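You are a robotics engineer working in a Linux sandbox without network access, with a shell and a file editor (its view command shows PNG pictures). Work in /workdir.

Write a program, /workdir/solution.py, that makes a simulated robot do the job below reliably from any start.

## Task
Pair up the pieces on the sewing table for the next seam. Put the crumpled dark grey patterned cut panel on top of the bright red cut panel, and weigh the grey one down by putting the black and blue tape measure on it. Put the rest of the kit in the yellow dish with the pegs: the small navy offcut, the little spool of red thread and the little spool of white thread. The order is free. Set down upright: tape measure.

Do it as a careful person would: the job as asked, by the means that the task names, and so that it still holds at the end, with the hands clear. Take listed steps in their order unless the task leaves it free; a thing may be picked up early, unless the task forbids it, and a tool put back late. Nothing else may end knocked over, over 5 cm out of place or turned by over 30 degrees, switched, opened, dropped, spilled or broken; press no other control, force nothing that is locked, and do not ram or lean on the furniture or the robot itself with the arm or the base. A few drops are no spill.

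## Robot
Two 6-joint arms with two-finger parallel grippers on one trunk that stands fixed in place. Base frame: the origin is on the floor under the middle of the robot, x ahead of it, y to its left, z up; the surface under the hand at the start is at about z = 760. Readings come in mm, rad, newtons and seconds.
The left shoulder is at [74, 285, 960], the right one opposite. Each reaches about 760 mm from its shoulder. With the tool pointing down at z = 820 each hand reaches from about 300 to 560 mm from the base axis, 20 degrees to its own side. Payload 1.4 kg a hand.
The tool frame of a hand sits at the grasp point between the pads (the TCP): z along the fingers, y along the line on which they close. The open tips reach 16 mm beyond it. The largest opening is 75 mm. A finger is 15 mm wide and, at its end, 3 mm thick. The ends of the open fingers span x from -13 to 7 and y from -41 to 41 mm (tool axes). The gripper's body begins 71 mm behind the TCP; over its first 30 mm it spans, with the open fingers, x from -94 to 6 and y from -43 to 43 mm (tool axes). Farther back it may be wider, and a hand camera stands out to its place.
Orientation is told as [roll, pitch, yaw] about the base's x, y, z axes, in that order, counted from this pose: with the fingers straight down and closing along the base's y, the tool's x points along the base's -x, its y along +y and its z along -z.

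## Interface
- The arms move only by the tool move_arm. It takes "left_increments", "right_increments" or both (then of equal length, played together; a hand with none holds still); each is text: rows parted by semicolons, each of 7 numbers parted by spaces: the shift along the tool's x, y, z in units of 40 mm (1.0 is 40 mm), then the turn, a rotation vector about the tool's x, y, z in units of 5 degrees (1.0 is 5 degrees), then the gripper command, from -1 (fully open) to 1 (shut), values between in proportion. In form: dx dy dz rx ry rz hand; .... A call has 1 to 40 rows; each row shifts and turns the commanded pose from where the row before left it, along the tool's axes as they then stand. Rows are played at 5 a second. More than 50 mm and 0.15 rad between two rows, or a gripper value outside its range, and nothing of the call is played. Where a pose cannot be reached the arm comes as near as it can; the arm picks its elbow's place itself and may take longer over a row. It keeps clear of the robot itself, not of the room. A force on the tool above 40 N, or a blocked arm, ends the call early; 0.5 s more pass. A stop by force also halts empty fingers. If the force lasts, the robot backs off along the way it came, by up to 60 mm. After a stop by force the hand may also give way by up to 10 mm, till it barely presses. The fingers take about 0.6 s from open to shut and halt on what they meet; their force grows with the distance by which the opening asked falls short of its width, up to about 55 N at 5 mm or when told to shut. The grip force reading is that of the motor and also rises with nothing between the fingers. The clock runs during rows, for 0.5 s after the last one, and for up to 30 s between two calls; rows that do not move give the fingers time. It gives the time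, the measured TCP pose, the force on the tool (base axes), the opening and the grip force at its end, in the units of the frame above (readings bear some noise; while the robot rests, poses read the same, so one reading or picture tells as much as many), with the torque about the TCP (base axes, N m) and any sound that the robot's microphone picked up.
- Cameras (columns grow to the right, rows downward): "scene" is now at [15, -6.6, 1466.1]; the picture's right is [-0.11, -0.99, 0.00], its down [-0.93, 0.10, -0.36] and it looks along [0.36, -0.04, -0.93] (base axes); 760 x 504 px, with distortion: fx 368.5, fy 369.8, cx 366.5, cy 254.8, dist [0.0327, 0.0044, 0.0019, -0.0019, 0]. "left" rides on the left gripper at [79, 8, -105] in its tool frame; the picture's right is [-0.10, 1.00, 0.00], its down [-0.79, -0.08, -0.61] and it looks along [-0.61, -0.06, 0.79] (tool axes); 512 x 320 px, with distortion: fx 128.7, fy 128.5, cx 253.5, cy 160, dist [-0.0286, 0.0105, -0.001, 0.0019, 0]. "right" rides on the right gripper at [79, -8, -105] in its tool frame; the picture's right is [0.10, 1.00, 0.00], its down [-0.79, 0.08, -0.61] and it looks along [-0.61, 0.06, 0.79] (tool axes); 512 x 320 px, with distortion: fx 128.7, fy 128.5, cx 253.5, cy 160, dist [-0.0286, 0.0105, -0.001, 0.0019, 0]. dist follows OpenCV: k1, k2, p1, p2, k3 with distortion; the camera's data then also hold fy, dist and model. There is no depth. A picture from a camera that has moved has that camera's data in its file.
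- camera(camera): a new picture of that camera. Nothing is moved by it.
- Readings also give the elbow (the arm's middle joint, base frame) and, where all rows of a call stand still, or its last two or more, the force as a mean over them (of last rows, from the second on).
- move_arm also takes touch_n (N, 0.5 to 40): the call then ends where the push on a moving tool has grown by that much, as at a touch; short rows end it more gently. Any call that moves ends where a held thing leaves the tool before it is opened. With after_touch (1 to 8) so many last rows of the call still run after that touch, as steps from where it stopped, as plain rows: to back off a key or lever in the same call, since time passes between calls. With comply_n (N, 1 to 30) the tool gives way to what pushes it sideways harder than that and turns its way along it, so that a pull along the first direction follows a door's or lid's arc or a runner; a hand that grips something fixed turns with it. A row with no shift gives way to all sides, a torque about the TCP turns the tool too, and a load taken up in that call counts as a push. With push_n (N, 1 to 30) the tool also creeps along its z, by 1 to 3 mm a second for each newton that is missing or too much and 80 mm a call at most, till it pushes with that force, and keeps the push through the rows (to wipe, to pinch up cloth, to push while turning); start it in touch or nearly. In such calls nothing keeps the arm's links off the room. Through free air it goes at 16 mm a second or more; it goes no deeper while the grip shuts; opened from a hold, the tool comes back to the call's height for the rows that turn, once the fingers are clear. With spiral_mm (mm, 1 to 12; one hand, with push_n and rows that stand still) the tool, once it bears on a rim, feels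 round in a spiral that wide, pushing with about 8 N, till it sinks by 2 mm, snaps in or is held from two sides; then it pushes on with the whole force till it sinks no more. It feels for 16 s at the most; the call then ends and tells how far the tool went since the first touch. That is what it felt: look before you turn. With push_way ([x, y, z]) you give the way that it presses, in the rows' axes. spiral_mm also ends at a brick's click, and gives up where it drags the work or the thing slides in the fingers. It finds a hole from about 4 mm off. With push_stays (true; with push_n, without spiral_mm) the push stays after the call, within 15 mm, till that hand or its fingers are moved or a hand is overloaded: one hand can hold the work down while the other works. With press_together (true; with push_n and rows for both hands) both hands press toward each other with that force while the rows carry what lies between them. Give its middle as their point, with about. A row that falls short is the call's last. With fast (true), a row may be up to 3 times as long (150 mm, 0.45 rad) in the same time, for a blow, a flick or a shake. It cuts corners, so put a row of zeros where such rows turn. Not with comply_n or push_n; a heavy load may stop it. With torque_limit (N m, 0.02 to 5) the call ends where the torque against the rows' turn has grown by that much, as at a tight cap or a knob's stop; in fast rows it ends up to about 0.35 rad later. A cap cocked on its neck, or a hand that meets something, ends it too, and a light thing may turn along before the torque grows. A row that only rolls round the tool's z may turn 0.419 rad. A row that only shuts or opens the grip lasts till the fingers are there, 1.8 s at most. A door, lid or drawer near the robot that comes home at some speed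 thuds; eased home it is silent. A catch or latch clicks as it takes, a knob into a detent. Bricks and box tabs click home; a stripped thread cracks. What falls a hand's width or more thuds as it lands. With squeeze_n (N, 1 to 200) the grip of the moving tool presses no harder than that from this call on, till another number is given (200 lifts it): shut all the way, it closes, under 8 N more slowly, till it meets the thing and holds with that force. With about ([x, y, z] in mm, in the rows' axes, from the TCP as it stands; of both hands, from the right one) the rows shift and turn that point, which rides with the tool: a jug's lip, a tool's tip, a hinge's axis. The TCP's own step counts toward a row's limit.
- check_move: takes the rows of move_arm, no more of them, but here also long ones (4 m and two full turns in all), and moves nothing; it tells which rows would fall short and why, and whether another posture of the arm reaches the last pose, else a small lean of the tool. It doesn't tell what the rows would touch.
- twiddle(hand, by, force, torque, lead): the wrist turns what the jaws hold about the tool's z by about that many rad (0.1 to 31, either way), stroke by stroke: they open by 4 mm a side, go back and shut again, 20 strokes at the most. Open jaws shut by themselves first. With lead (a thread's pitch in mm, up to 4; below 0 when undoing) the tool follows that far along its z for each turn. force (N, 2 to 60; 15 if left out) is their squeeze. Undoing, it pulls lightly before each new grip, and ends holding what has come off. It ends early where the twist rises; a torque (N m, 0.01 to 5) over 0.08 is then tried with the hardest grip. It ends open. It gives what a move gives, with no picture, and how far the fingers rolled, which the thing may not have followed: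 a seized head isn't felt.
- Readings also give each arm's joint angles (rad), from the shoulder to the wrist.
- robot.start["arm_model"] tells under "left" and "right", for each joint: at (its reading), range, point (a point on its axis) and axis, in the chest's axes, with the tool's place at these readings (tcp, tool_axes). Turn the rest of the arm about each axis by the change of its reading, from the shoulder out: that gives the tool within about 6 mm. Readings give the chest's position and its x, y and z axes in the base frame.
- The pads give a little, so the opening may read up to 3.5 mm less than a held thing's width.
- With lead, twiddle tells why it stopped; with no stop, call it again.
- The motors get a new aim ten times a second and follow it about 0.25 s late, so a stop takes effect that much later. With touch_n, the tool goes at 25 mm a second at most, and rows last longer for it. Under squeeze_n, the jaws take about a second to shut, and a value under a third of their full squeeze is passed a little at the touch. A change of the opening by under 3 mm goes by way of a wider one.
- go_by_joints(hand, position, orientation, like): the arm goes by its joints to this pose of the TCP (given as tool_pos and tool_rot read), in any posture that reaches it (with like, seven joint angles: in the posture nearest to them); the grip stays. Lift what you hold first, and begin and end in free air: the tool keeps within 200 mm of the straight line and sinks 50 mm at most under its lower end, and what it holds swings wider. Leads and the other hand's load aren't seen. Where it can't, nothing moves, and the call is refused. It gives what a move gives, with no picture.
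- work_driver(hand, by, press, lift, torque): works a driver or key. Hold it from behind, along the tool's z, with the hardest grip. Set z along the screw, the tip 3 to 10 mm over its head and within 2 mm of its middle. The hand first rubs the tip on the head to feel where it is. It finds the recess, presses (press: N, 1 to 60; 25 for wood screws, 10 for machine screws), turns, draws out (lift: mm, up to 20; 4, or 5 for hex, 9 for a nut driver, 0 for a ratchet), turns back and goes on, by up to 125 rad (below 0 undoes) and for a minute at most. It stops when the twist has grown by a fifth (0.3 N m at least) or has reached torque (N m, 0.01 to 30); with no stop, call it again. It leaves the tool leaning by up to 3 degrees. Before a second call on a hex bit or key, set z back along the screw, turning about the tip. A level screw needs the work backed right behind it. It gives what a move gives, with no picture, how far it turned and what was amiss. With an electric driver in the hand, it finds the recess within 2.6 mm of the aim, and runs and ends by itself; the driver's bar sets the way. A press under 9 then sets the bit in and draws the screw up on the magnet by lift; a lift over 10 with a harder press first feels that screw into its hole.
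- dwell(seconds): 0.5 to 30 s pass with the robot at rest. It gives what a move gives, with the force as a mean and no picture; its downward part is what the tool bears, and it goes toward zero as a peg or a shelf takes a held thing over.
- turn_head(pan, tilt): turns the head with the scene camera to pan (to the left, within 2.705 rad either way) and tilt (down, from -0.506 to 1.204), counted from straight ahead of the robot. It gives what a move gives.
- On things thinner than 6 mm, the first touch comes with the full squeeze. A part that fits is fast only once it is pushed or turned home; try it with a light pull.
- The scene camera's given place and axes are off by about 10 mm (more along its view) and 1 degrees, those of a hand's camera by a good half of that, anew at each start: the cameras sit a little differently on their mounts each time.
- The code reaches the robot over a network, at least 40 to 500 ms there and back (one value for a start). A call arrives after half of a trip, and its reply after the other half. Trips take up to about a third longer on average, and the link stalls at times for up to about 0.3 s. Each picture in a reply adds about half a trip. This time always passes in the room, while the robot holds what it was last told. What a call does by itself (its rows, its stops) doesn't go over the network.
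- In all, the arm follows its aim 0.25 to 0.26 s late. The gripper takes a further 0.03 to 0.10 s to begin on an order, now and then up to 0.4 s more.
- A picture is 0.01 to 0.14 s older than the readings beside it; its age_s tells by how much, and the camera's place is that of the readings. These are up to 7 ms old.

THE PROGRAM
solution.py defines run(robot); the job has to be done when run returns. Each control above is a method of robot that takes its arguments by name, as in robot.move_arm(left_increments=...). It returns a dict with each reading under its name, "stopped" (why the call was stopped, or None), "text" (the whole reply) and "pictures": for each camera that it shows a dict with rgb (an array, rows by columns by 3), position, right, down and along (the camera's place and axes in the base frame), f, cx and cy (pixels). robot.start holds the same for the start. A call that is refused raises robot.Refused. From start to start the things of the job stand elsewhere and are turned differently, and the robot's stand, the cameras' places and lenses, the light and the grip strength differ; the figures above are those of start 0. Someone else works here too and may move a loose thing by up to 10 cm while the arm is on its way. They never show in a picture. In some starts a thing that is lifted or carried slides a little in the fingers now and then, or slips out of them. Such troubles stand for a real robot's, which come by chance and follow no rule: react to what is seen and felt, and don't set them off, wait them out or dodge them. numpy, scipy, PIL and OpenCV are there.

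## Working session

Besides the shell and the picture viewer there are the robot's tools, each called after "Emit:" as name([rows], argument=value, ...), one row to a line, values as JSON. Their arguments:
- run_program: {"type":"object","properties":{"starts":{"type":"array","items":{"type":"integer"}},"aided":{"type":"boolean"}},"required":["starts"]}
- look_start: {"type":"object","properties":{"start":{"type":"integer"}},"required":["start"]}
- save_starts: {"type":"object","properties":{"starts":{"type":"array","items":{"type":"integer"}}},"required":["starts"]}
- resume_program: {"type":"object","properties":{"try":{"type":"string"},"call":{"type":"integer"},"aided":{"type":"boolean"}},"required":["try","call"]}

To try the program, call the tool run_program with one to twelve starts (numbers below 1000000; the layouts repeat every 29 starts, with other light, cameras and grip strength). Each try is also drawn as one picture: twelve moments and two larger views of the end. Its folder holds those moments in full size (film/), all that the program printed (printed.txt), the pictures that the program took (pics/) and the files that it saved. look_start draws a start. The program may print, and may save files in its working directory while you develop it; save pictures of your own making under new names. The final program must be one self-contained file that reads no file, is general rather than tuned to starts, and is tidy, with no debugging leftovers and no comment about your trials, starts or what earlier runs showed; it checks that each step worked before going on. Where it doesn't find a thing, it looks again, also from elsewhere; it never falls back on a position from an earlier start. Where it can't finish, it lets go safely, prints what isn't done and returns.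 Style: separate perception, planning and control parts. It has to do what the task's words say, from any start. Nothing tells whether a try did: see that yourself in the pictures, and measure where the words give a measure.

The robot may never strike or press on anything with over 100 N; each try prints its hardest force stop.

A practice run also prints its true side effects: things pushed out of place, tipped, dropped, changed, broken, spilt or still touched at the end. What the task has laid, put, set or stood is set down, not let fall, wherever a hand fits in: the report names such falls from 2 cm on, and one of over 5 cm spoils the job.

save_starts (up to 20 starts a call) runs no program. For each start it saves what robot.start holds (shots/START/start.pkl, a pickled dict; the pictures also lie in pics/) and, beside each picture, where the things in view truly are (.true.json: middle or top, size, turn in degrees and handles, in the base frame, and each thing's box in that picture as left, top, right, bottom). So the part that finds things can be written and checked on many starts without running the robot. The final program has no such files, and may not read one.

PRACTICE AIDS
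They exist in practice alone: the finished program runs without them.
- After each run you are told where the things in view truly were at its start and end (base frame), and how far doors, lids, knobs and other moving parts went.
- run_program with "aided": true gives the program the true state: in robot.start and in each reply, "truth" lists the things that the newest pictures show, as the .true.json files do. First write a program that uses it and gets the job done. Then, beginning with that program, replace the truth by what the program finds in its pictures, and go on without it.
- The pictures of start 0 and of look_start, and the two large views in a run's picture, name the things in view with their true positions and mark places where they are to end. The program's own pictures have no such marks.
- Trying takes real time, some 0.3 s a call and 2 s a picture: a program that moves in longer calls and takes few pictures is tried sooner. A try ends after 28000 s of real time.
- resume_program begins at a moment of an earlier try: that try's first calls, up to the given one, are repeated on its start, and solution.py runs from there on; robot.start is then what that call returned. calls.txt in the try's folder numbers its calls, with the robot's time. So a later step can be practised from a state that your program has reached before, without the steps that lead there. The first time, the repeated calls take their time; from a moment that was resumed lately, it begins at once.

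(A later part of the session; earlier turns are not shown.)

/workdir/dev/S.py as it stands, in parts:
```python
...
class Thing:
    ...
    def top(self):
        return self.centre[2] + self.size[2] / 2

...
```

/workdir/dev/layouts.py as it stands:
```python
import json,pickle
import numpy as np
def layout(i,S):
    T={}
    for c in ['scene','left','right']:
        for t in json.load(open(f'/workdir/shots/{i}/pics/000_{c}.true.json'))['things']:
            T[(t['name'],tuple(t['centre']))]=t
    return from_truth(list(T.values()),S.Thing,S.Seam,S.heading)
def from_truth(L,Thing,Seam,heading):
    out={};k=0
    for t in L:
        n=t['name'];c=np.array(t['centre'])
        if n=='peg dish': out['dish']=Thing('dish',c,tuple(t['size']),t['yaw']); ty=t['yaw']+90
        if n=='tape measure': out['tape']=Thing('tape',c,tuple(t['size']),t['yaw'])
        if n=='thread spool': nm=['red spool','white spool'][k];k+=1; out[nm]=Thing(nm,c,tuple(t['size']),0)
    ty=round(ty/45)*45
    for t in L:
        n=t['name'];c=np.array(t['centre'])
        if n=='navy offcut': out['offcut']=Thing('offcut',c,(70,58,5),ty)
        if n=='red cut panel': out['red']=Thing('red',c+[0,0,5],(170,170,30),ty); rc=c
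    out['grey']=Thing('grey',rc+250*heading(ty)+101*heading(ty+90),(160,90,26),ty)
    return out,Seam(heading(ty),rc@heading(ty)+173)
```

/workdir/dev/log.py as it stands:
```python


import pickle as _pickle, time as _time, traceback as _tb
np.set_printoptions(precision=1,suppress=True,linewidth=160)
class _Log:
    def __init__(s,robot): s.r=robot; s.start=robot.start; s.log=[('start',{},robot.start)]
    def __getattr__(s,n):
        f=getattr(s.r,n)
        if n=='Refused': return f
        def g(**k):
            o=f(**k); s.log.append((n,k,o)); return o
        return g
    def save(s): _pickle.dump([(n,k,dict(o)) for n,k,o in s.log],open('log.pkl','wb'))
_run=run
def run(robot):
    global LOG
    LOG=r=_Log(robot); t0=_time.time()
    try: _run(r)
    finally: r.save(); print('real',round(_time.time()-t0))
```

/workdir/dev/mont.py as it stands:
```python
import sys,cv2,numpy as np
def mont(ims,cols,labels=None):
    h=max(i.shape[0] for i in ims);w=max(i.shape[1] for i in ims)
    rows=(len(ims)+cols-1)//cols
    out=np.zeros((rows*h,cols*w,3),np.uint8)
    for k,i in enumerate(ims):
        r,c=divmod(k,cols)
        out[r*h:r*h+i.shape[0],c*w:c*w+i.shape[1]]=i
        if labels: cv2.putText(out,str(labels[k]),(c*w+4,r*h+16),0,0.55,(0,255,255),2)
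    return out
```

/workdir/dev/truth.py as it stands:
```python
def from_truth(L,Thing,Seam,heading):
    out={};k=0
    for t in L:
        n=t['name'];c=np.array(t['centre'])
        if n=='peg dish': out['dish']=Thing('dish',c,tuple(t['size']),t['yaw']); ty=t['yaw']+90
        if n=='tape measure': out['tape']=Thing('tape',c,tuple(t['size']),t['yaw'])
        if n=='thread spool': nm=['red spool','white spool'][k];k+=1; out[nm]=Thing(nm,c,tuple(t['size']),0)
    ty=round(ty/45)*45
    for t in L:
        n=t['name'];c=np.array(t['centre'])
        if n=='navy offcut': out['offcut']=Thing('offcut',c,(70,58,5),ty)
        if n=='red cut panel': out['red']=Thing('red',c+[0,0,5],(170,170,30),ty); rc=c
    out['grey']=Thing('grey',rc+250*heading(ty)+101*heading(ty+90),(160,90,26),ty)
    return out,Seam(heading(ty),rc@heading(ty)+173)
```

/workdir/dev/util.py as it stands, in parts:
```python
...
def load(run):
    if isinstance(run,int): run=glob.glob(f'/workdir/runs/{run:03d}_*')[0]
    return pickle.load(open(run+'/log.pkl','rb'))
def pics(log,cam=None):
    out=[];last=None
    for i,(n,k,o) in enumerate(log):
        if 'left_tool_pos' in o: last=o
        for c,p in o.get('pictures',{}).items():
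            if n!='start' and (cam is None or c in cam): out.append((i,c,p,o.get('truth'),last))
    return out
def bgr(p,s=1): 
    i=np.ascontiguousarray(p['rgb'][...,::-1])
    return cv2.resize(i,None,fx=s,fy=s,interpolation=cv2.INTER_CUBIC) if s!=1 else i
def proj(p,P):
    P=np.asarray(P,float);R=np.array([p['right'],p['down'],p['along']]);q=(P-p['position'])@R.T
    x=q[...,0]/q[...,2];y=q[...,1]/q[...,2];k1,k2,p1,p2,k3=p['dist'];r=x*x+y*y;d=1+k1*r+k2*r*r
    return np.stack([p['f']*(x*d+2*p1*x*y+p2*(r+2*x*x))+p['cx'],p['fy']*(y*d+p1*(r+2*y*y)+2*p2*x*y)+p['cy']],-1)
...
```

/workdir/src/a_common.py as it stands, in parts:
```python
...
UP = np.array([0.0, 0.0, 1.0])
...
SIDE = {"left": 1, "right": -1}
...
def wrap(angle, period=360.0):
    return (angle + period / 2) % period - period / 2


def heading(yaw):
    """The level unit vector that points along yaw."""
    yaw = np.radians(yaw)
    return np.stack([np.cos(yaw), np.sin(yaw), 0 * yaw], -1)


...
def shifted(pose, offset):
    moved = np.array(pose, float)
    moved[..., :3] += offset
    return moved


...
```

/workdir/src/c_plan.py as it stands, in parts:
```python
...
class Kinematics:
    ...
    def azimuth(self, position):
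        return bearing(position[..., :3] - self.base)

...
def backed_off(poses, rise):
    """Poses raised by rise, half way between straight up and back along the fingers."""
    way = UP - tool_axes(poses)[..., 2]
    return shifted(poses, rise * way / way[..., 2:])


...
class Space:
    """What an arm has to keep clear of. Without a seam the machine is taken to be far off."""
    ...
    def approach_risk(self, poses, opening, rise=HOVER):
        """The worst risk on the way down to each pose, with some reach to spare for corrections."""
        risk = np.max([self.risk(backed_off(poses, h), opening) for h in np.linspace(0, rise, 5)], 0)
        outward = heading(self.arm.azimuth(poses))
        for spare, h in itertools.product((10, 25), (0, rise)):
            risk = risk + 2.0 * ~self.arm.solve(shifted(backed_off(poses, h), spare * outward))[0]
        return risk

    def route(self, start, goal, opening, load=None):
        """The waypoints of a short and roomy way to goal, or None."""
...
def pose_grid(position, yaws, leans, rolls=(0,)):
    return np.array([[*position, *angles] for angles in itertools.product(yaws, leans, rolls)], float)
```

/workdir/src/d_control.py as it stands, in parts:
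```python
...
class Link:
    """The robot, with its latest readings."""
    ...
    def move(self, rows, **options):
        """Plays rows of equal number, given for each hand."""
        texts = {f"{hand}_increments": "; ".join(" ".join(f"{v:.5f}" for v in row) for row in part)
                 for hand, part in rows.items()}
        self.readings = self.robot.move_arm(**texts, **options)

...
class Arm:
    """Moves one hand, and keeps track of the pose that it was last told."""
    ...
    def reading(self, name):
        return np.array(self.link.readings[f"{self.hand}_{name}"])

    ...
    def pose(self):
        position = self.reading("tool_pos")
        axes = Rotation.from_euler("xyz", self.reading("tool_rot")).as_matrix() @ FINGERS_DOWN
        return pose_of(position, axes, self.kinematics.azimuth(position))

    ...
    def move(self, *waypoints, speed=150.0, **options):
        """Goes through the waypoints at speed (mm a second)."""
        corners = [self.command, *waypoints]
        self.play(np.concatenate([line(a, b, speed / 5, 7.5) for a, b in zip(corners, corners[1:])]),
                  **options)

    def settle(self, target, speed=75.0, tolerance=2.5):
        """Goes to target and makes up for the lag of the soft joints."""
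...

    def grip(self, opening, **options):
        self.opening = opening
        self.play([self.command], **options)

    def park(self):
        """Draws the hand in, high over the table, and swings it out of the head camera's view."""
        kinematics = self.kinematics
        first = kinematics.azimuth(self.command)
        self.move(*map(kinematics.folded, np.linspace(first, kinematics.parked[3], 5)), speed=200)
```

View /workdir/view/a.png

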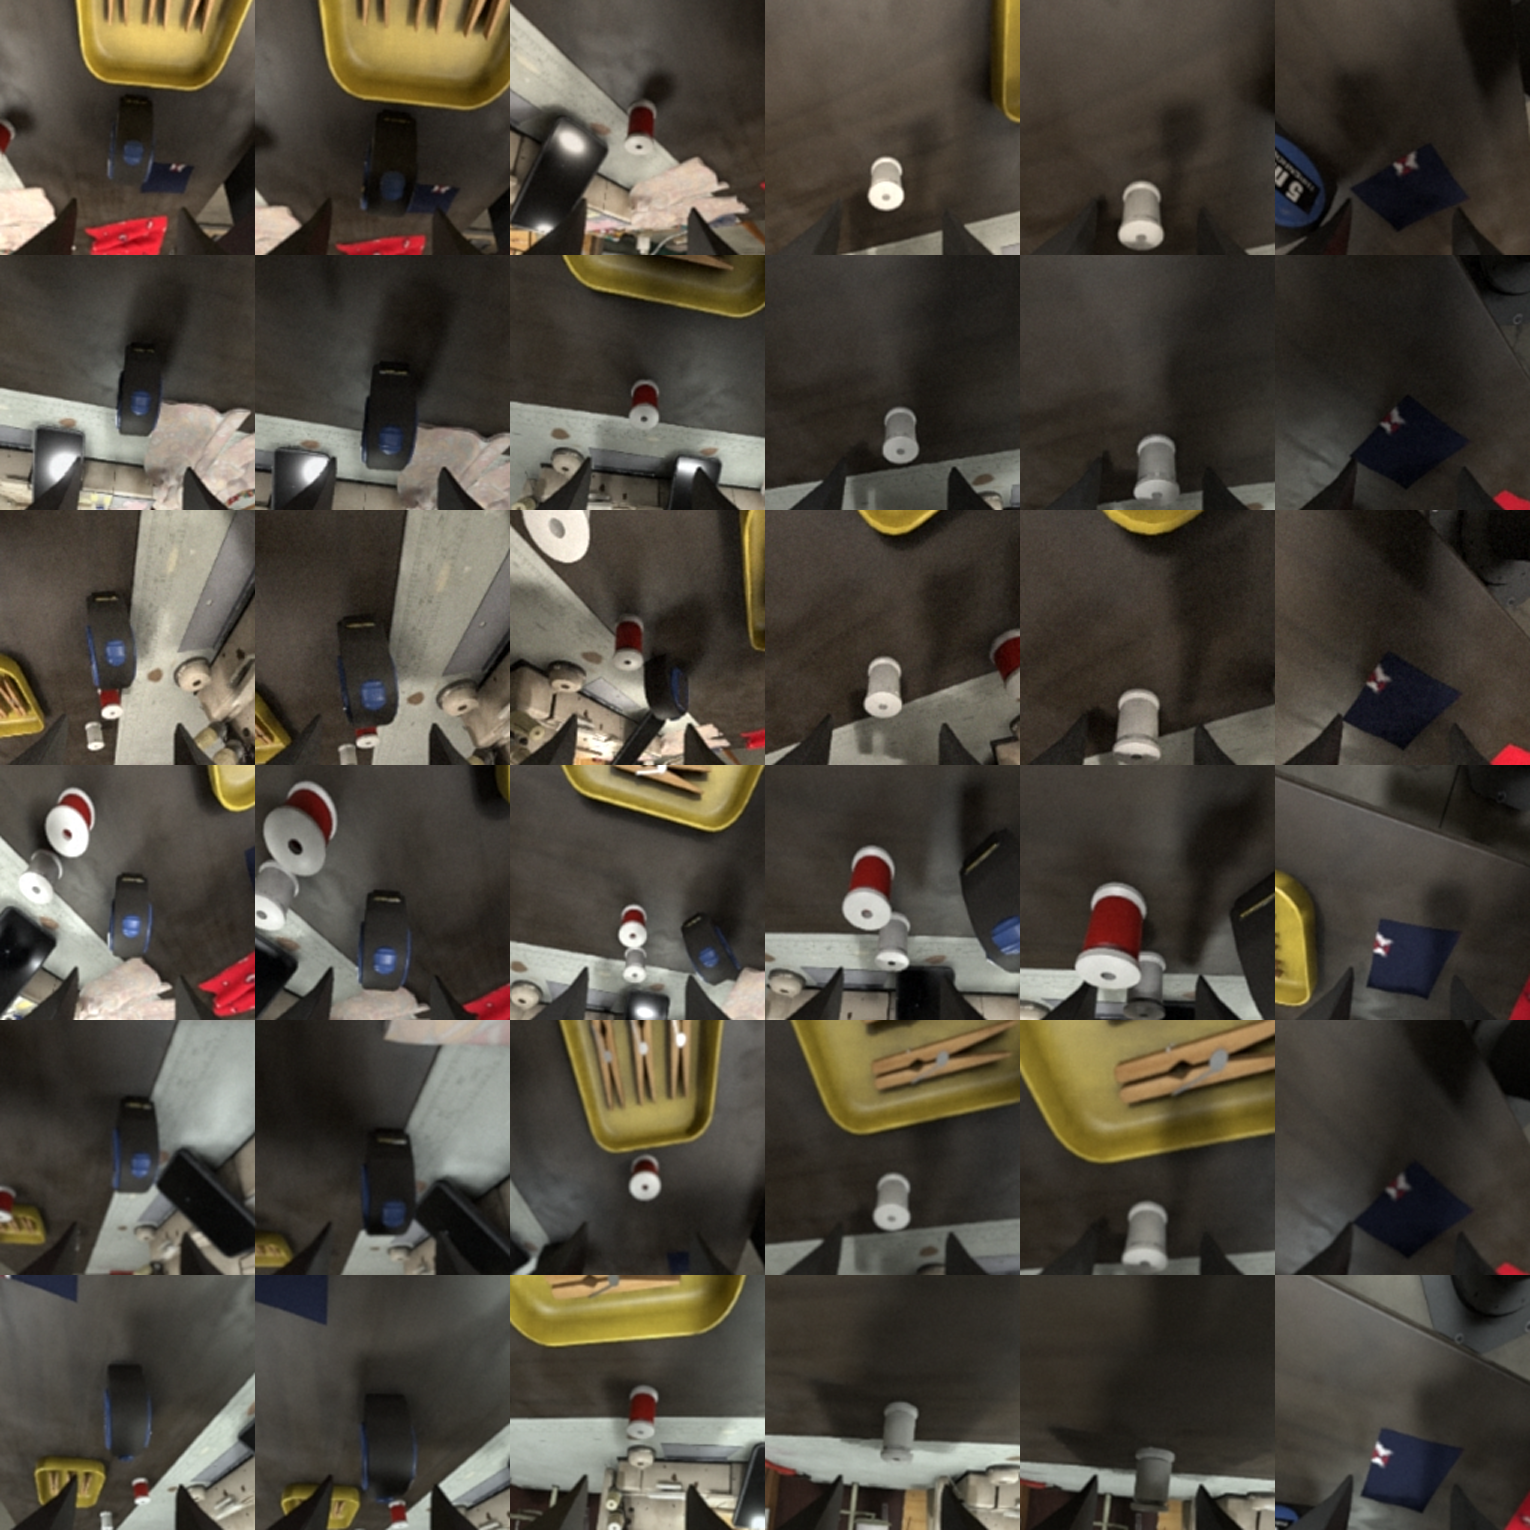

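```bash
cd /workdir; python3 - <<'E'
s=open('src/d_control.py').read()
s=s.replace('''    def grip(self''','''    def touch_down(self, lowest, step=4.0):
        """Lowers the hand in small steps; tells whether it stopped following above lowest."""
        for _ in range(int((self.pose[2] - lowest) / step) + 4):
            height = self.pose[2]
            if height < lowest:
                break
            self.move(shifted(self.command, -step * UP))
            if height - self.pose[2] < 0.4 * step:
                return True
        return False

    def grip(self''')
open('src/d_control.py','w').write(s)
E
cat > dev/e5.py <<'E'
def run(robot):
    link=Link(robot); A={h:Arm(link,h) for h in SIDE}
    op=Arm.play
    def play(s,poses,**k):
        try: op(s,poses,**k)
        finally:
            with open('trace.txt','a') as f: print(len(robot.log)-1,s.hand[0],s.command,(s.pose-s.command)[:3],s.reading('wrist_force'),s.width,s.reading('gripper_force'),file=f)
    Arm.play=play
    for a in A.values(): a.park()
    robot.turn_head(pan=0,tilt=1.05)
    o=robot.camera(camera='scene'); T,seam=from_truth(o['truth'],Thing,Seam,heading)
    def snap(h,tag,show=()):
        o=robot.camera(camera=h); robot.log[-1][1]['tag']=tag
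        with open('trace.txt','a') as f:
            for t in o['truth']:
                if any(s in t['name'] for s in show): print('   T',tag,t['name'],t['centre'],t.get('own_corners',''),t.get('top_z',''),t.get('tilt',''),t.get('yaw',''),file=f)
    a=A['right'];K=a.kinematics;D=T['dish']
    def plan(c,leans,skip,w,yaws=None):
        sp=Space(K,[t for m,t in T.items() if m not in skip],seam);az=K.azimuth(c)
        G=pose_grid(c,az+np.arange(-90,91,15) if yaws is None else az+wrap(np.array(yaws)-az),leans)
        r=sp.approach_risk(G,w,70);cost=r+abs(G[:,3]-az)/60+abs(G[:,4]-5)/15
        return G[cost.argmin()],sp
    for n,off in (('offcut',(-20,0)),('red spool',(25,13)),('white spool',(-5,-13))):
      try:
        spot=D.centre+off[0]*heading(D.yaw)+off[1]*heading(D.yaw+90)
        if n=='offcut':
            g,sp=plan(np.array([*T[n].centre[:2],776]),range(0,40,5),[n],45,T[n].yaw+np.arange(4)*90)
            a.opening=42
            a.move(*sp.route(a.command,backed_off(g,70),45),speed=200)
            a.settle(shifted(g,10*UP));snap('right','offcut 10')
            a.touch_down(765,5);a.move(shifted(a.command,-8*UP))
            a.grip(0,squeeze_n=200);snap('right','pinch',['navy'])
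            a.move(shifted(g,60*UP),speed=75);snap('right','offcut held',['navy'])
            q,sp=plan(np.array([*spot[:2],799]),range(0,40,5),[n,'dish'],45,D.yaw+90+np.arange(2)*180)
            a.move(*sp.route(a.command,shifted(q,45*UP),45));snap('right','dish offcut')
            a.settle(q);snap('right','low',['navy'])
            a.grip(35);a.move(shifted(q,70*UP),speed=75);snap('right','placed',['navy','peg'])
        else:
            g,sp=plan(np.array([*T[n].centre[:2],790]),range(0,50,5),[n],60)
            a.opening=60
            a.move(*sp.route(a.command,backed_off(g,70),60),speed=200)
            a.settle(g);a.grip(0,squeeze_n=25);z=a.pose[2]
            a.move(backed_off(g,70),speed=75);snap('right',n+' held',['spool'])
            q,sp=plan(np.array([*spot[:2],z+14]),[g[4]],[n,'dish'],45)
            a.move(*sp.route(a.command,shifted(q,50*UP),45));snap('right','dish spool',['spool'])
            a.settle(shifted(q,7*UP));a.touch_down(q[2]-6,3);snap('right','low',['spool'])
            a.grip(42);a.move(backed_off(q,70),speed=75);snap('right','placed',['spool','peg'])
            T[n]=replace(T[n],centre=spot+[0,0,23])
      except StepFailed as e: print('FAIL',n,e,link.readings['text'][-500:]); a.move(backed_off(a.command,80))
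    a.park();snap('scene','end',['spool','navy','peg'])
E
cat src/a_common.py src/c_plan.py src/d_control.py dev/truth.py dev/e5.py dev/log.py > solution.py; python3 -c "import solution"
```

```text
(no output)
```

Emit:
run_program(starts=[3,4,6], aided=true)

```text
start 3: the program ran to its end; ended at 69 s after 60 calls; force stops 0; side effects: none; picture: runs/008_start3/film.png
truly, at the start (base frame, mm): grey cut panel middle [632.0, 131.0, 769.0], its own corners [[555.0, 182.0, 760.0], [550.0, 80.0, 760.0], [703.0, 84.0, 760.0], [715.0, 165.0, 761.0]], 59% lying open; red cut panel middle [382.0, 30.0, 770.0], its own corners [[297.0, 83.0, 760.0], [313.0, -93.0, 760.0], [473.0, -21.0, 761.0], [466.0, 112.0, 760.0]], 55% lying open; tape measure middle [473.0, -198.0, 793.0], turned 78.0 degrees; navy offcut middle [340.0, -193.0, 762.0], its own corners [[302.0, -164.0, 760.0], [308.0, -223.0, 762.0], [377.0, -223.0, 760.0], [371.0, -165.0, 767.0]], 100% lying open; peg dish middle [348.0, -330.0, 772.0], turned -90.0 degrees; thread spool middle [467.0, -313.0, 781.0], turned 29.0 degrees; thread spool middle [535.0, -307.0, 781.0], turned 26.0 degrees; clothes peg middle [348.0, -330.0, 769.0], turned -90.0 degrees; clothes peg middle [322.0, -330.0, 769.0], turned -90.0 degrees; clothes peg middle [374.0, -330.0, 769.0], turned -90.0 degrees; left needle tension knob middle [658.0, -453.0, 1031.0], turned to 90.0 degrees (shut 0.0, open 180.0); middle needle tension knob middle [658.0, -475.0, 979.0], turned to 90.0 degrees (shut 0.0, open 180.0); right needle tension knob middle [664.0, -495.0, 936.0], turned to 90.0 degrees (shut 0.0, open 180.0); phone middle [655.0, -274.0, 818.0], turned 90.0 degrees; spreader tension knob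 middle [663.0, -508.0, 889.0], turned to 90.0 degrees (shut 0.0, open 180.0); folded steel cover middle [643.0, -378.0, 764.0], turned -90.0 degrees
truly, at the end (base frame, mm): grey cut panel middle [632.0, 131.0, 769.0], its own corners [[555.0, 182.0, 760.0], [550.0, 80.0, 760.0], [703.0, 84.0, 760.0], [715.0, 165.0, 761.0]], 59% lying open; red cut panel middle [382.0, 30.0, 770.0], its own corners [[297.0, 83.0, 760.0], [313.0, -93.0, 760.0], [473.0, -21.0, 761.0], [466.0, 112.0, 760.0]], 55% lying open; tape measure middle [473.0, -198.0, 793.0], turned 78.0 degrees; navy offcut middle [349.0, -309.0, 774.0], its own corners [[315.0, -278.0, 764.0], [314.0, -334.0, 776.0], [383.0, -341.0, 775.0], [384.0, -283.0, 774.0]], 100% lying open; peg dish middle [348.0, -330.0, 772.0], turned -90.0 degrees; thread spool middle [362.0, -356.0, 795.0], turned 20.0 degrees; thread spool middle [336.0, -323.0, 796.0], turned -23.0 degrees; clothes peg middle [322.0, -330.0, 769.0], turned -90.0 degrees; clothes peg middle [348.0, -330.0, 769.0], turned -90.0 degrees; motor switch middle [255.0, -732.0, 670.0], turned to -0.0 degrees (shut 0.0, open 44.0); clothes peg middle [374.0, -330.0, 769.0], turned -90.0 degrees; lamp switch middle [255.0, -788.0, 680.0], turned to 44.0 degrees (shut 0.0, open 44.0)
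truly, parts that move: left needle tension knob turns from 0 (shut) to 180 (open) degrees: 90 at the start, 90 to 90 on the way, 90 at the end; middle needle tension knob turns from 0 (shut) to 180 (open) degrees: 90 at the start, 90 to 90 on the way, 90 at the end; right needle tension knob turns from 0 (shut) to 180 (open) degrees: 90 at the start, 90 to 90 on the way, 90 at the end; spreader tension knob turns from 0 (shut) to 180 (open) degrees: 90 at the start, 90 to 90 on the way, 90 at the end; motor switch turns from 0 (shut) to 44 (open) degrees: -0 at the start, -0 to -0 on the way, -0 at the end; lamp switch turns from 0 (shut) to 44 (open) degrees: 44 at the start, 44 to 44 on the way, 44 at the end; looper cover door turns from 0 (shut) to 80 (open) degrees: -0 at the start, -0 to -0 on the way, -0 at the end; needle bar slides from 0 (shut) to 18 (open) mm: 0 at the start, 0 to 0 on the way, 0 at the end
real 105

start 4: the program ran to its end; ended at 87 s after 62 calls; force stops 0; side effects: none; picture: runs/008_start4/film.png
truly, at the start (base frame, mm): grey cut panel middle [582.0, 181.0, 769.0], its own corners [[505.0, 232.0, 760.0], [500.0, 130.0, 760.0], [653.0, 134.0, 760.0], [665.0, 215.0, 761.0]], 59% lying open; red cut panel middle [332.0, 80.0, 770.0], its own corners [[247.0, 133.0, 760.0], [263.0, -43.0, 760.0], [423.0, 29.0, 761.0], [416.0, 162.0, 760.0]], 55% lying open; tape measure middle [326.0, -327.0, 793.0], turned -163.0 degrees; navy offcut middle [290.0, -143.0, 762.0], its own corners [[252.0, -114.0, 760.0], [258.0, -173.0, 762.0], [327.0, -173.0, 760.0], [321.0, -115.0, 767.0]], 100% lying open; peg dish middle [335.0, -459.0, 772.0], turned -90.0 degrees; thread spool middle [446.0, -435.0, 781.0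], turned 51.0 degrees; thread spool middle [400.0, -563.0, 781.0], turned 18.0 degrees; clothes peg middle [309.0, -459.0, 769.0], turned -90.0 degrees; clothes peg middle [335.0, -459.0, 769.0], turned -90.0 degrees; clothes peg middle [361.0, -459.0, 769.0], turned -90.0 degrees; left needle tension knob middle [608.0, -403.0, 1031.0], turned to 90.0 degrees (shut 0.0, open 180.0); middle needle tension knob middle [608.0, -425.0, 979.0], turned to 90.0 degrees (shut 0.0, open 180.0); right needle tension knob middle [614.0, -445.0, 936.0], turned to 90.0 degrees (shut 0.0, open 180.0); phone middle [605.0, -224.0, 818.0], turned 90.0 degrees; spreader tension knob middle [613.0, -458.0, 889.0], turned to 90.0 degrees (shut 0.0, open 180.0); folded steel cover middle [593.0, -328.0, 764.0], turned -90.0 degrees
truly, at the end (base frame, mm): grey cut panel middle [582.0, 181.0, 769.0], its own corners [[505.0, 232.0, 760.0], [500.0, 130.0, 760.0], [653.0, 134.0, 760.0], [665.0, 215.0, 761.0]], 59% lying open; red cut panel middle [332.0, 80.0, 770.0], its own corners [[247.0, 133.0, 760.0], [263.0, -43.0, 760.0], [423.0, 29.0, 761.0], [416.0, 162.0, 760.0]], 55% lying open; tape measure middle [326.0, -327.0, 793.0], turned -163.0 degrees; navy offcut middle [334.0, -427.0, 772.0], its own corners [[293.0, -404.0, 764.0], [304.0, -459.0, 774.0], [372.0, -451.0, 780.0], [362.0, -397.0, 766.0]], 98% lying open; peg dish middle [335.0, -459.0, 772.0], turned -90.0 degrees; thread spool middle [350.0, -485.0, 795.0], turned 38.0 degrees; thread spool middle [322.0, -460.0, 796.0], turned 11.0 degrees; clothes peg middle [309.0, -459.0, 769.0], turned -90.0 degrees; clothes peg middle [335.0, -459.0, 769.0], turned -90.0 degrees; clothes peg middle [361.0, -459.0, 769.0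], turned -90.0 degrees; motor switch middle [205.0, -682.0, 670.0], turned to -0.0 degrees (shut 0.0, open 44.0); lamp switch middle [205.0, -738.0, 680.0], turned to 44.0 degrees (shut 0.0, open 44.0)
truly, parts that move: left needle tension knob turns from 0 (shut) to 180 (open) degrees: 90 at the start, 90 to 90 on the way, 90 at the end; middle needle tension knob turns from 0 (shut) to 180 (open) degrees: 90 at the start, 90 to 90 on the way, 90 at the end; right needle tension knob turns from 0 (shut) to 180 (open) degrees: 90 at the start, 90 to 90 on the way, 90 at the end; spreader tension knob turns from 0 (shut) to 180 (open) degrees: 90 at the start, 90 to 90 on the way, 90 at the end; motor switch turns from 0 (shut) to 44 (open) degrees: -0 at the start, -0 to -0 on the way, -0 at the end; lamp switch turns from 0 (shut) to 44 (open) degrees: 44 at the start, 44 to 44 on the way, 44 at the end; looper cover door turns from 0 (shut) to 80 (open) degrees: -0 at the start, -0 to -0 on the way, -0 at the end; needle bar slides from 0 (shut) to 18 (open) mm: 0 at the start, 0 to 0 on the way, 0 at the end
real 136

start 6: the program ran to its end; ended at 85 s after 61 calls; force stops 0; side effects: none; picture: runs/008_start6/film.png
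truly, at the start (base frame, mm): grey cut panel middle [532.0, 231.0, 769.0], its own corners [[455.0, 282.0, 760.0], [450.0, 180.0, 760.0], [603.0, 184.0, 760.0], [615.0, 265.0, 761.0]], 59% lying open; red cut panel middle [282.0, 130.0, 770.0], its own corners [[197.0, 183.0, 760.0], [213.0, 7.0, 760.0], [373.0, 79.0, 761.0], [366.0, 212.0, 760.0]], 55% lying open; tape measure middle [250.0, -283.0, 793.0], turned 98.0 degrees; navy offcut middle [240.0, -93.0, 762.0], its own corners [[202.0, -64.0, 760.0], [208.0, -123.0, 762.0], [277.0, -123.0, 760.0], [271.0, -65.0, 767.0]], 100% lying open; peg dish middle [285.0, -415.0, 772.0], turned -90.0 degrees; thread spool middle [416.0, -512.0, 781.0], turned -46.0 degrees; thread spool middle [403.0, -426.0, 781.0], turned 155.0 degrees; clothes peg middle [285.0, -415.0, 769.0], turned -90.0 degrees; clothes peg middle [259.0, -415.0, 769.0], turned -90.0 degrees; clothes peg middle [311.0, -415.0, 769.0], turned -90.0 degrees; middle needle tension knob middle [558.0, -375.0, 979.0], turned to 90.0 degrees (shut 0.0, open 180.0); left needle tension knob middle [558.0, -353.0, 1031.0], turned to 90.0 degrees (shut 0.0, open 180.0); right needle tension knob middle [564.0, -395.0, 936.0], turned to 90.0 degrees (shut 0.0, open 180.0); spreader tension knob middle [563.0, -408.0, 889.0], turned to 90.0 degrees (shut 0.0, open 180.0); looper tension knob middle [554.0, -415.0, 851.0], turned to 90.0 degrees (shut 0.0, open 180.0); looper cover door middle [576.0, -296.0, 812.0], turned to -0.0 degrees (shut 0.0, open 80.0)
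truly, at the end (base frame, mm): grey cut panel middle [532.0, 231.0, 769.0], its own corners [[455.0, 282.0, 760.0], [450.0, 180.0, 760.0], [603.0, 184.0, 760.0], [615.0, 265.0, 761.0]], 59% lying open; red cut panel middle [282.0, 130.0, 770.0], its own corners [[197.0, 183.0, 760.0], [213.0, 7.0, 760.0], [373.0, 79.0, 761.0], [366.0, 212.0, 760.0]], 55% lying open; tape measure middle [250.0, -283.0, 793.0], turned 98.0 degrees; navy offcut middle [289.0, -384.0, 772.0], its own corners [[324.0, -355.0, 765.0], [264.0, -354.0, 766.0], [254.0, -412.0, 775.0], [312.0, -419.0, 778.0]], 95% lying open; peg dish middle [285.0, -415.0, 772.0], turned -90.0 degrees; thread spool middle [302.0, -440.0, 795.0], turned -60.0 degrees; thread spool middle [274.0, -410.0, 796.0], turned 118.0 degrees; clothes peg middle [259.0, -415.0, 769.0], turned -90.0 degrees; clothes peg middle [286.0, -415.0, 769.0], turned -90.0 degrees; clothes peg middle [311.0, -415.0, 769.0], turned -90.0 degrees; motor switch middle [155.0, -632.0, 670.0], turned to -0.0 degrees (shut 0.0, open 44.0); lamp switch middle [155.0, -688.0, 680.0], turned to 44.0 degrees (shut 0.0, open 44.0)
truly, parts that move: middle needle tension knob turns from 0 (shut) to 180 (open) degrees: 90 at the start, 90 to 90 on the way, 90 at the end; left needle tension knob turns from 0 (shut) to 180 (open) degrees: 90 at the start, 90 to 90 on the way, 90 at the end; right needle tension knob turns from 0 (shut) to 180 (open) degrees: 90 at the start, 90 to 90 on the way, 90 at the end; spreader tension knob turns from 0 (shut) to 180 (open) degrees: 90 at the start, 90 to 90 on the way, 90 at the end; looper tension knob turns from 0 (shut) to 180 (open) degrees: 90 at the start, 90 to 90 on the way, 90 at the end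; looper cover door turns from 0 (shut) to 80 (open) degrees: -0 at the start, -0 to -0 on the way, -0 at the end; lamp switch turns from 0 (shut) to 44 (open) degrees: 44 at the start, 44 to 44 on the way, 44 at the end; motor switch turns from 0 (shut) to 44 (open) degrees: -0 at the start, -0 to -0 on the way, -0 at the end
real 133
```

```bash
cd /workdir; sed -n 3,42p runs/008_start4/trace.txt | grep -v peg | tr -s ' ' | cut -c1-170; for s in 3 6; do grep -B4 "T pinch" runs/008_start$s/trace.txt | tr -s ' '| cut -c1-170;  done; python3 -c "
from dev.util import *
ims=[]
for s in (3,4,6):
    L=load(f'runs/008_start{s}')
    P=pics(L,['right'])
    for k in (1,2,3,5,11,13):
        ims.append(cv2.resize(bgr(P[k][2])[30:200,170:340],None,fx=1.5,fy=1.5,interpolation=cv2.INTER_CUBIC))
cv2.imwrite('view/a.png',mont(ims,6))
"
```

```text
5 r [ 290. -143. 846. -0. 0. 0.] [-1.5 -0.6 1.9] [-3.9 -2.9 1. ] 42.0 0.1
6 r [ 290. -143. 786. -0. 0. 0.] [2. 2.2 3.8] [ 2.8 -0.1 2. ] 42.0 0.0
7 r [ 288.2 -145. 782.6 -0. 0. 0. ] [1.4 1.8 3.3] [ 0.5 -0.2 2.7] 42.0 0.1
9 r [ 288.2 -145. 777.6 -0. 0. 0. ] [1.8 2. 3.6] [0.1 0.6 1.2] 42.0 0.0
10 r [ 288.2 -145. 772.6 -0. 0. 0. ] [1.3 2.3 5.4] [-1.1 -0.5 4.7] 42.0 0.0
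11 r [ 288.2 -145. 767.6 -0. 0. 0. ] [ 1.5 2.1 10.1] [-1.3 -1.4 7.6] 42.0 0.0
12 r [ 288.2 -145. 759.6 -0. 0. 0. ] [ 1.2 2.6 17.3] [-1.4 -1.9 14.9] 42.0 0.2
13 r [ 288.2 -145. 759.6 -0. 0. 0. ] [ 1.1 3.3 17.6] [ 0.8 -0.4 13.2] 2.2 20.1
 T pinch navy offcut [290.0, -143.0, 765.0] [[253.0, -133.0, 762.0], [259.0, -153.0, 760.0], [317.0, -160.0, 760.0], [319.0, -124.0, 763.0]] 778.0 
15 r [ 290. -143. 836. -0. 0. 0.] [-3.9 -1.2 -4.2] [ 1.2 -1.2 -2.8] 2.2 19.9
 T offcut held navy offcut [287.0, -146.0, 817.0] [[248.0, -141.0, 812.0], [258.0, -160.0, 809.0], [319.0, -156.0, 803.0], [313.0, -127.0, 805.0]] 832.0 
17 r [ 335. -439. 844. 0. 5. 0.] [ 0. -2.3 4.2] [-1.5 0.9 2.5] 2.2 20.2
19 r [ 335. -439. 799. 0. 5. 0.] [ 1. -2.8 4. ] [-2.2 0.6 1.7] 2.2 20.4
20 r [ 334.1 -436.5 795.4 0. 5. 0. ] [ 1.8 -4.2 3.9] [ 0.7 -1.1 2.2] 2.2 20.5
 T low navy offcut [335.0, -442.0, 785.0] [[298.0, -438.0, 776.0], [307.0, -456.0, 775.0], [369.0, -452.0, 774.0], [363.0, -423.0, 775.0]] 799.0 
22 r [ 334.1 -436.5 795.4 0. 5. 0. ] [ 0. -3.4 1.7] [ 0.3 -0.7 1.5] 35.3 0.1
23 r [ 335. -439. 869. 0. 5. 0.] [-4. -0.4 -5.1] [-1. 1.2 -2.8] 35.3 0.0
 T placed navy offcut [334.0, -429.0, 773.0] [[293.0, -411.0, 764.0], [306.0, -459.0, 775.0], [374.0, -451.0, 778.0], [360.0, -397.0, 766.0]] 781.0 
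25 r [ 437.3 -432. 860. -19.3 15. 0. ] [-4.2 0.2 1. ] [-7.1 1. -0.2] 60.2 0.0
26 r [ 446. -435. 790. -19.3 15. 0. ] [ 2. -1.4 5.8] [ 0.1 -1. 1.5] 60.2 0.1
27 r [ 444.2 -433.7 784.8 -19.3 15. 0. ] [ 2.3 -1.5 5.9] [-0.8 -1. 2.4] 60.2 0.1
28 r [ 444.2 -433.7 784.8 -19.3 15. 0. ] [ 0.7 -1.4 3.6] [-1.5 -0.2 1.5] 25.5 22.2
29 r [ 437.3 -432. 860. -19.3 15. 0. ] [-2.3 0.6 -8.1] [ 0. 0.5 -2.2] 25.5 22.6
 T red spool held thread spool [435.0, -432.0, 844.0] 2 51.0
 T red spool held thread spool [400.0, -563.0, 781.0] 0 18.0
31 r [ 348. -484. 852.4 -32.6 15. 0. ] [-0.3 0. -3.9] [ 5.9 -4.4 -1.9] 25.5 22.2
 T dish spool thread spool [348.0, -483.0, 841.0] 1 38.0
 T dish spool thread spool [400.0, -563.0, 781.0] 0 18.0
33 r [ 348. -484. 809.4 -32.6 15. 0. ] [ 2.1 -1.6 2.7] [-0.7 -0.4 2.3] 25.5 22.2
34 r [ 346.1 -482.6 807. -32.6 15. 0. ] [ 3. -2.2 3.1] [ 2.5 -0.8 2.3] 25.5 22.5
35 r [ 346.1 -482.6 804. -32.6 15. 0. ] [ 2.9 -2.3 3.8] [0.6 0.5 1.4] 25.5 22.6
36 r [ 346.1 -482.6 801. -32.6 15. 0. ] [ 2.3 -2.3 3. ] [-1.8 0.4 2.5] 25.5 22.3
37 r [ 346.1 -482.6 798. -32.6 15. 0. ] [ 2.6 -2.1 4.8] [ 0. -0.5 3.3] 25.5 22.4
38 r [ 346.1 -482.6 795. -32.6 15. 0. ] [ 2.8 -2.1 7.6] [-0.4 1. 5.1] 25.5 22.6
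 T low thread spool [350.0, -485.0, 795.0] 1 38.0
 T low thread spool [400.0, -563.0, 781.0] 0 18.0
10 r [ 337.8 -195. 773. 0. 5. 0. ] [2.2 2.9 3.7] [-1.1 -0.2 2.2] 41.9 0.1
11 r [ 337.8 -195. 768. 0. 5. 0. ] [2.4 2.8 8.3] [-4.2 -2.1 7.1] 41.9 0.0
12 r [ 337.8 -195. 760. 0. 5. 0. ] [ 2.6 2.9 16. ] [-4.5 -1. 13.2] 41.9 0.1
13 r [ 337.8 -195. 760. 0. 5. 0. ] [ 6.9 4.9 15.7] [-1.5 0.1 13.5] 1.9 54.1
 T pinch navy offcut [345.0, -189.0, 766.0] [[308.0, -181.0, 761.0], [315.0, -203.0, 761.0], [380.0, -205.0, 767.0], [371.0, -171.0, 760.0]] 779.0 
10 r [237.5 -94.2 772.9 90. 5. 0. ] [3.4 1.8 5.5] [-0.5 -1. 5.9] 42.0 0.1
11 r [237.5 -94.2 767.9 90. 5. 0. ] [ 3.3 1.9 10.4] [-2.1 -2.2 9.9] 42.0 0.0
12 r [237.5 -94.2 759.9 90. 5. 0. ] [ 3.5 1.5 18. ] [-1.6 -2.5 16.6] 42.0 0.2
13 r [237.5 -94.2 759.9 90. 5. 0. ] [ 5.7 2.6 18. ] [ 0.4 -0.4 17.4] 1.7 60.4
 T pinch navy offcut [243.0, -93.0, 765.0] [[224.0, -66.0, 760.0], [223.0, -119.0, 762.0], [263.0, -119.0, 762.0], [259.0, -64.0, 765.0]] 779.0 
```

View /workdir/view/a.png

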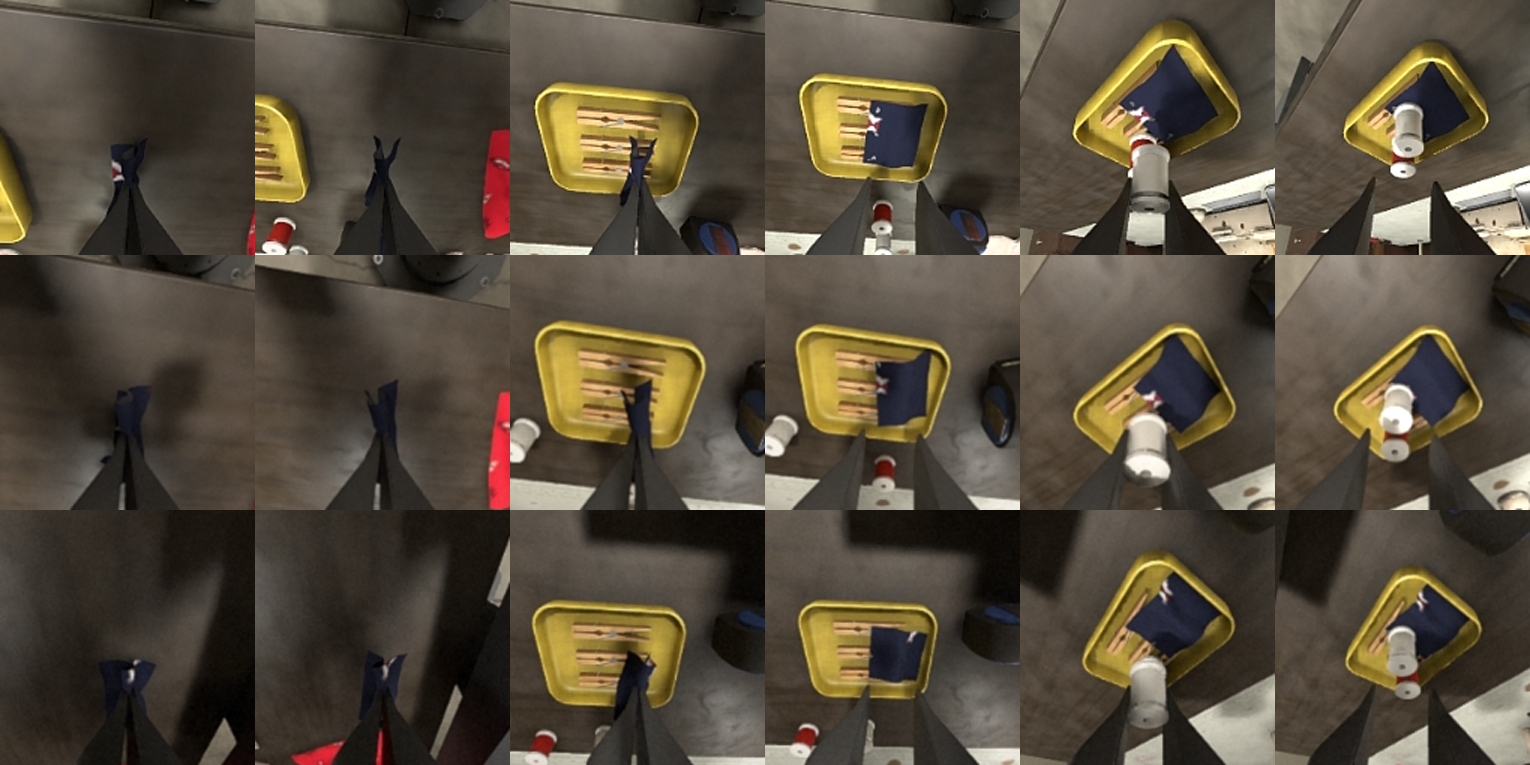

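```bash
cd /workdir
cat >> dev/util.py <<'E'
def surveys(pat='00[4578]_*'):
    for r in sorted(glob.glob('/workdir/runs/'+pat)):
        i,c,p,t,o=pics(load(r),['scene'])[0]
        yield r.split('/')[-1],p,t
E
python3 -c "
from dev.util import *
import S
from layouts import from_truth
ims=[];tp=[]
for r,p,t in surveys():
    T,seam=from_truth(t,S.Thing,S.Seam,S.heading)
    c=T['red'].centre
    im=top(p,765,(c[0]+380,c[0]-120),(c[1]+320,c[1]-680),2.).astype(np.float32)
    l=np.log(cv2.GaussianBlur(im,(0,0),1)+8);f=l[...,0]-l[...,1]
    ims+=[np.uint8(im),cv2.applyColorMap(np.uint8(np.clip(128+f*500,0,255)),cv2.COLORMAP_JET)]
cv2.imwrite('view/a.png',mont([ims[2*k+1] for k in (0,1,2,3,4,5,7,8,10)],3))
# face-on views of the tape
best=[]
for r in sorted(glob.glob('runs/00[78]_*')):
    L=load(r);t=pics(L,['scene'])[0][3];T,seam=from_truth(t,S.Thing,S.Seam,S.heading);tp=T['tape']
    for i,c,p,_,o in pics(L):
        d=p['position']-tp.centre;n=S.heading(tp.yaw+90);u=proj(p,tp.centre);h,w=p['rgb'].shape[:2]
        if -d@p['along']>0.5*np.linalg.norm(d) and 50<u[0]<w-50 and 40<u[1]<(165 if c!='scene' else 500):
            s=np.sign(d@n);A,B=np.meshgrid(np.arange(-60,60,.4),np.arange(60,-60,-.4))
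            uv=proj(p,tp.centre+16*s*n+A[...,None]*S.heading(tp.yaw)+B[...,None]*S.UP).astype(np.float32)
            im=np.uint8(255*(cv2.remap(bgr(p),uv[...,0],uv[...,1],cv2.INTER_CUBIC)/255)**.6)
            for k in range(0,300,25): im[k,::5]=(0,255,0);im[::5,k]=(0,255,0)
            best.append((abs(d@n)/np.linalg.norm(d)**2*p['f'],r,im))
best.sort(key=lambda x:-x[0]);seen={}
for b in best: seen.setdefault(b[1],b[2])
cv2.imwrite('view/b.png',mont(list(seen.values())[:5],5))
"
```

```text
(no output)
```

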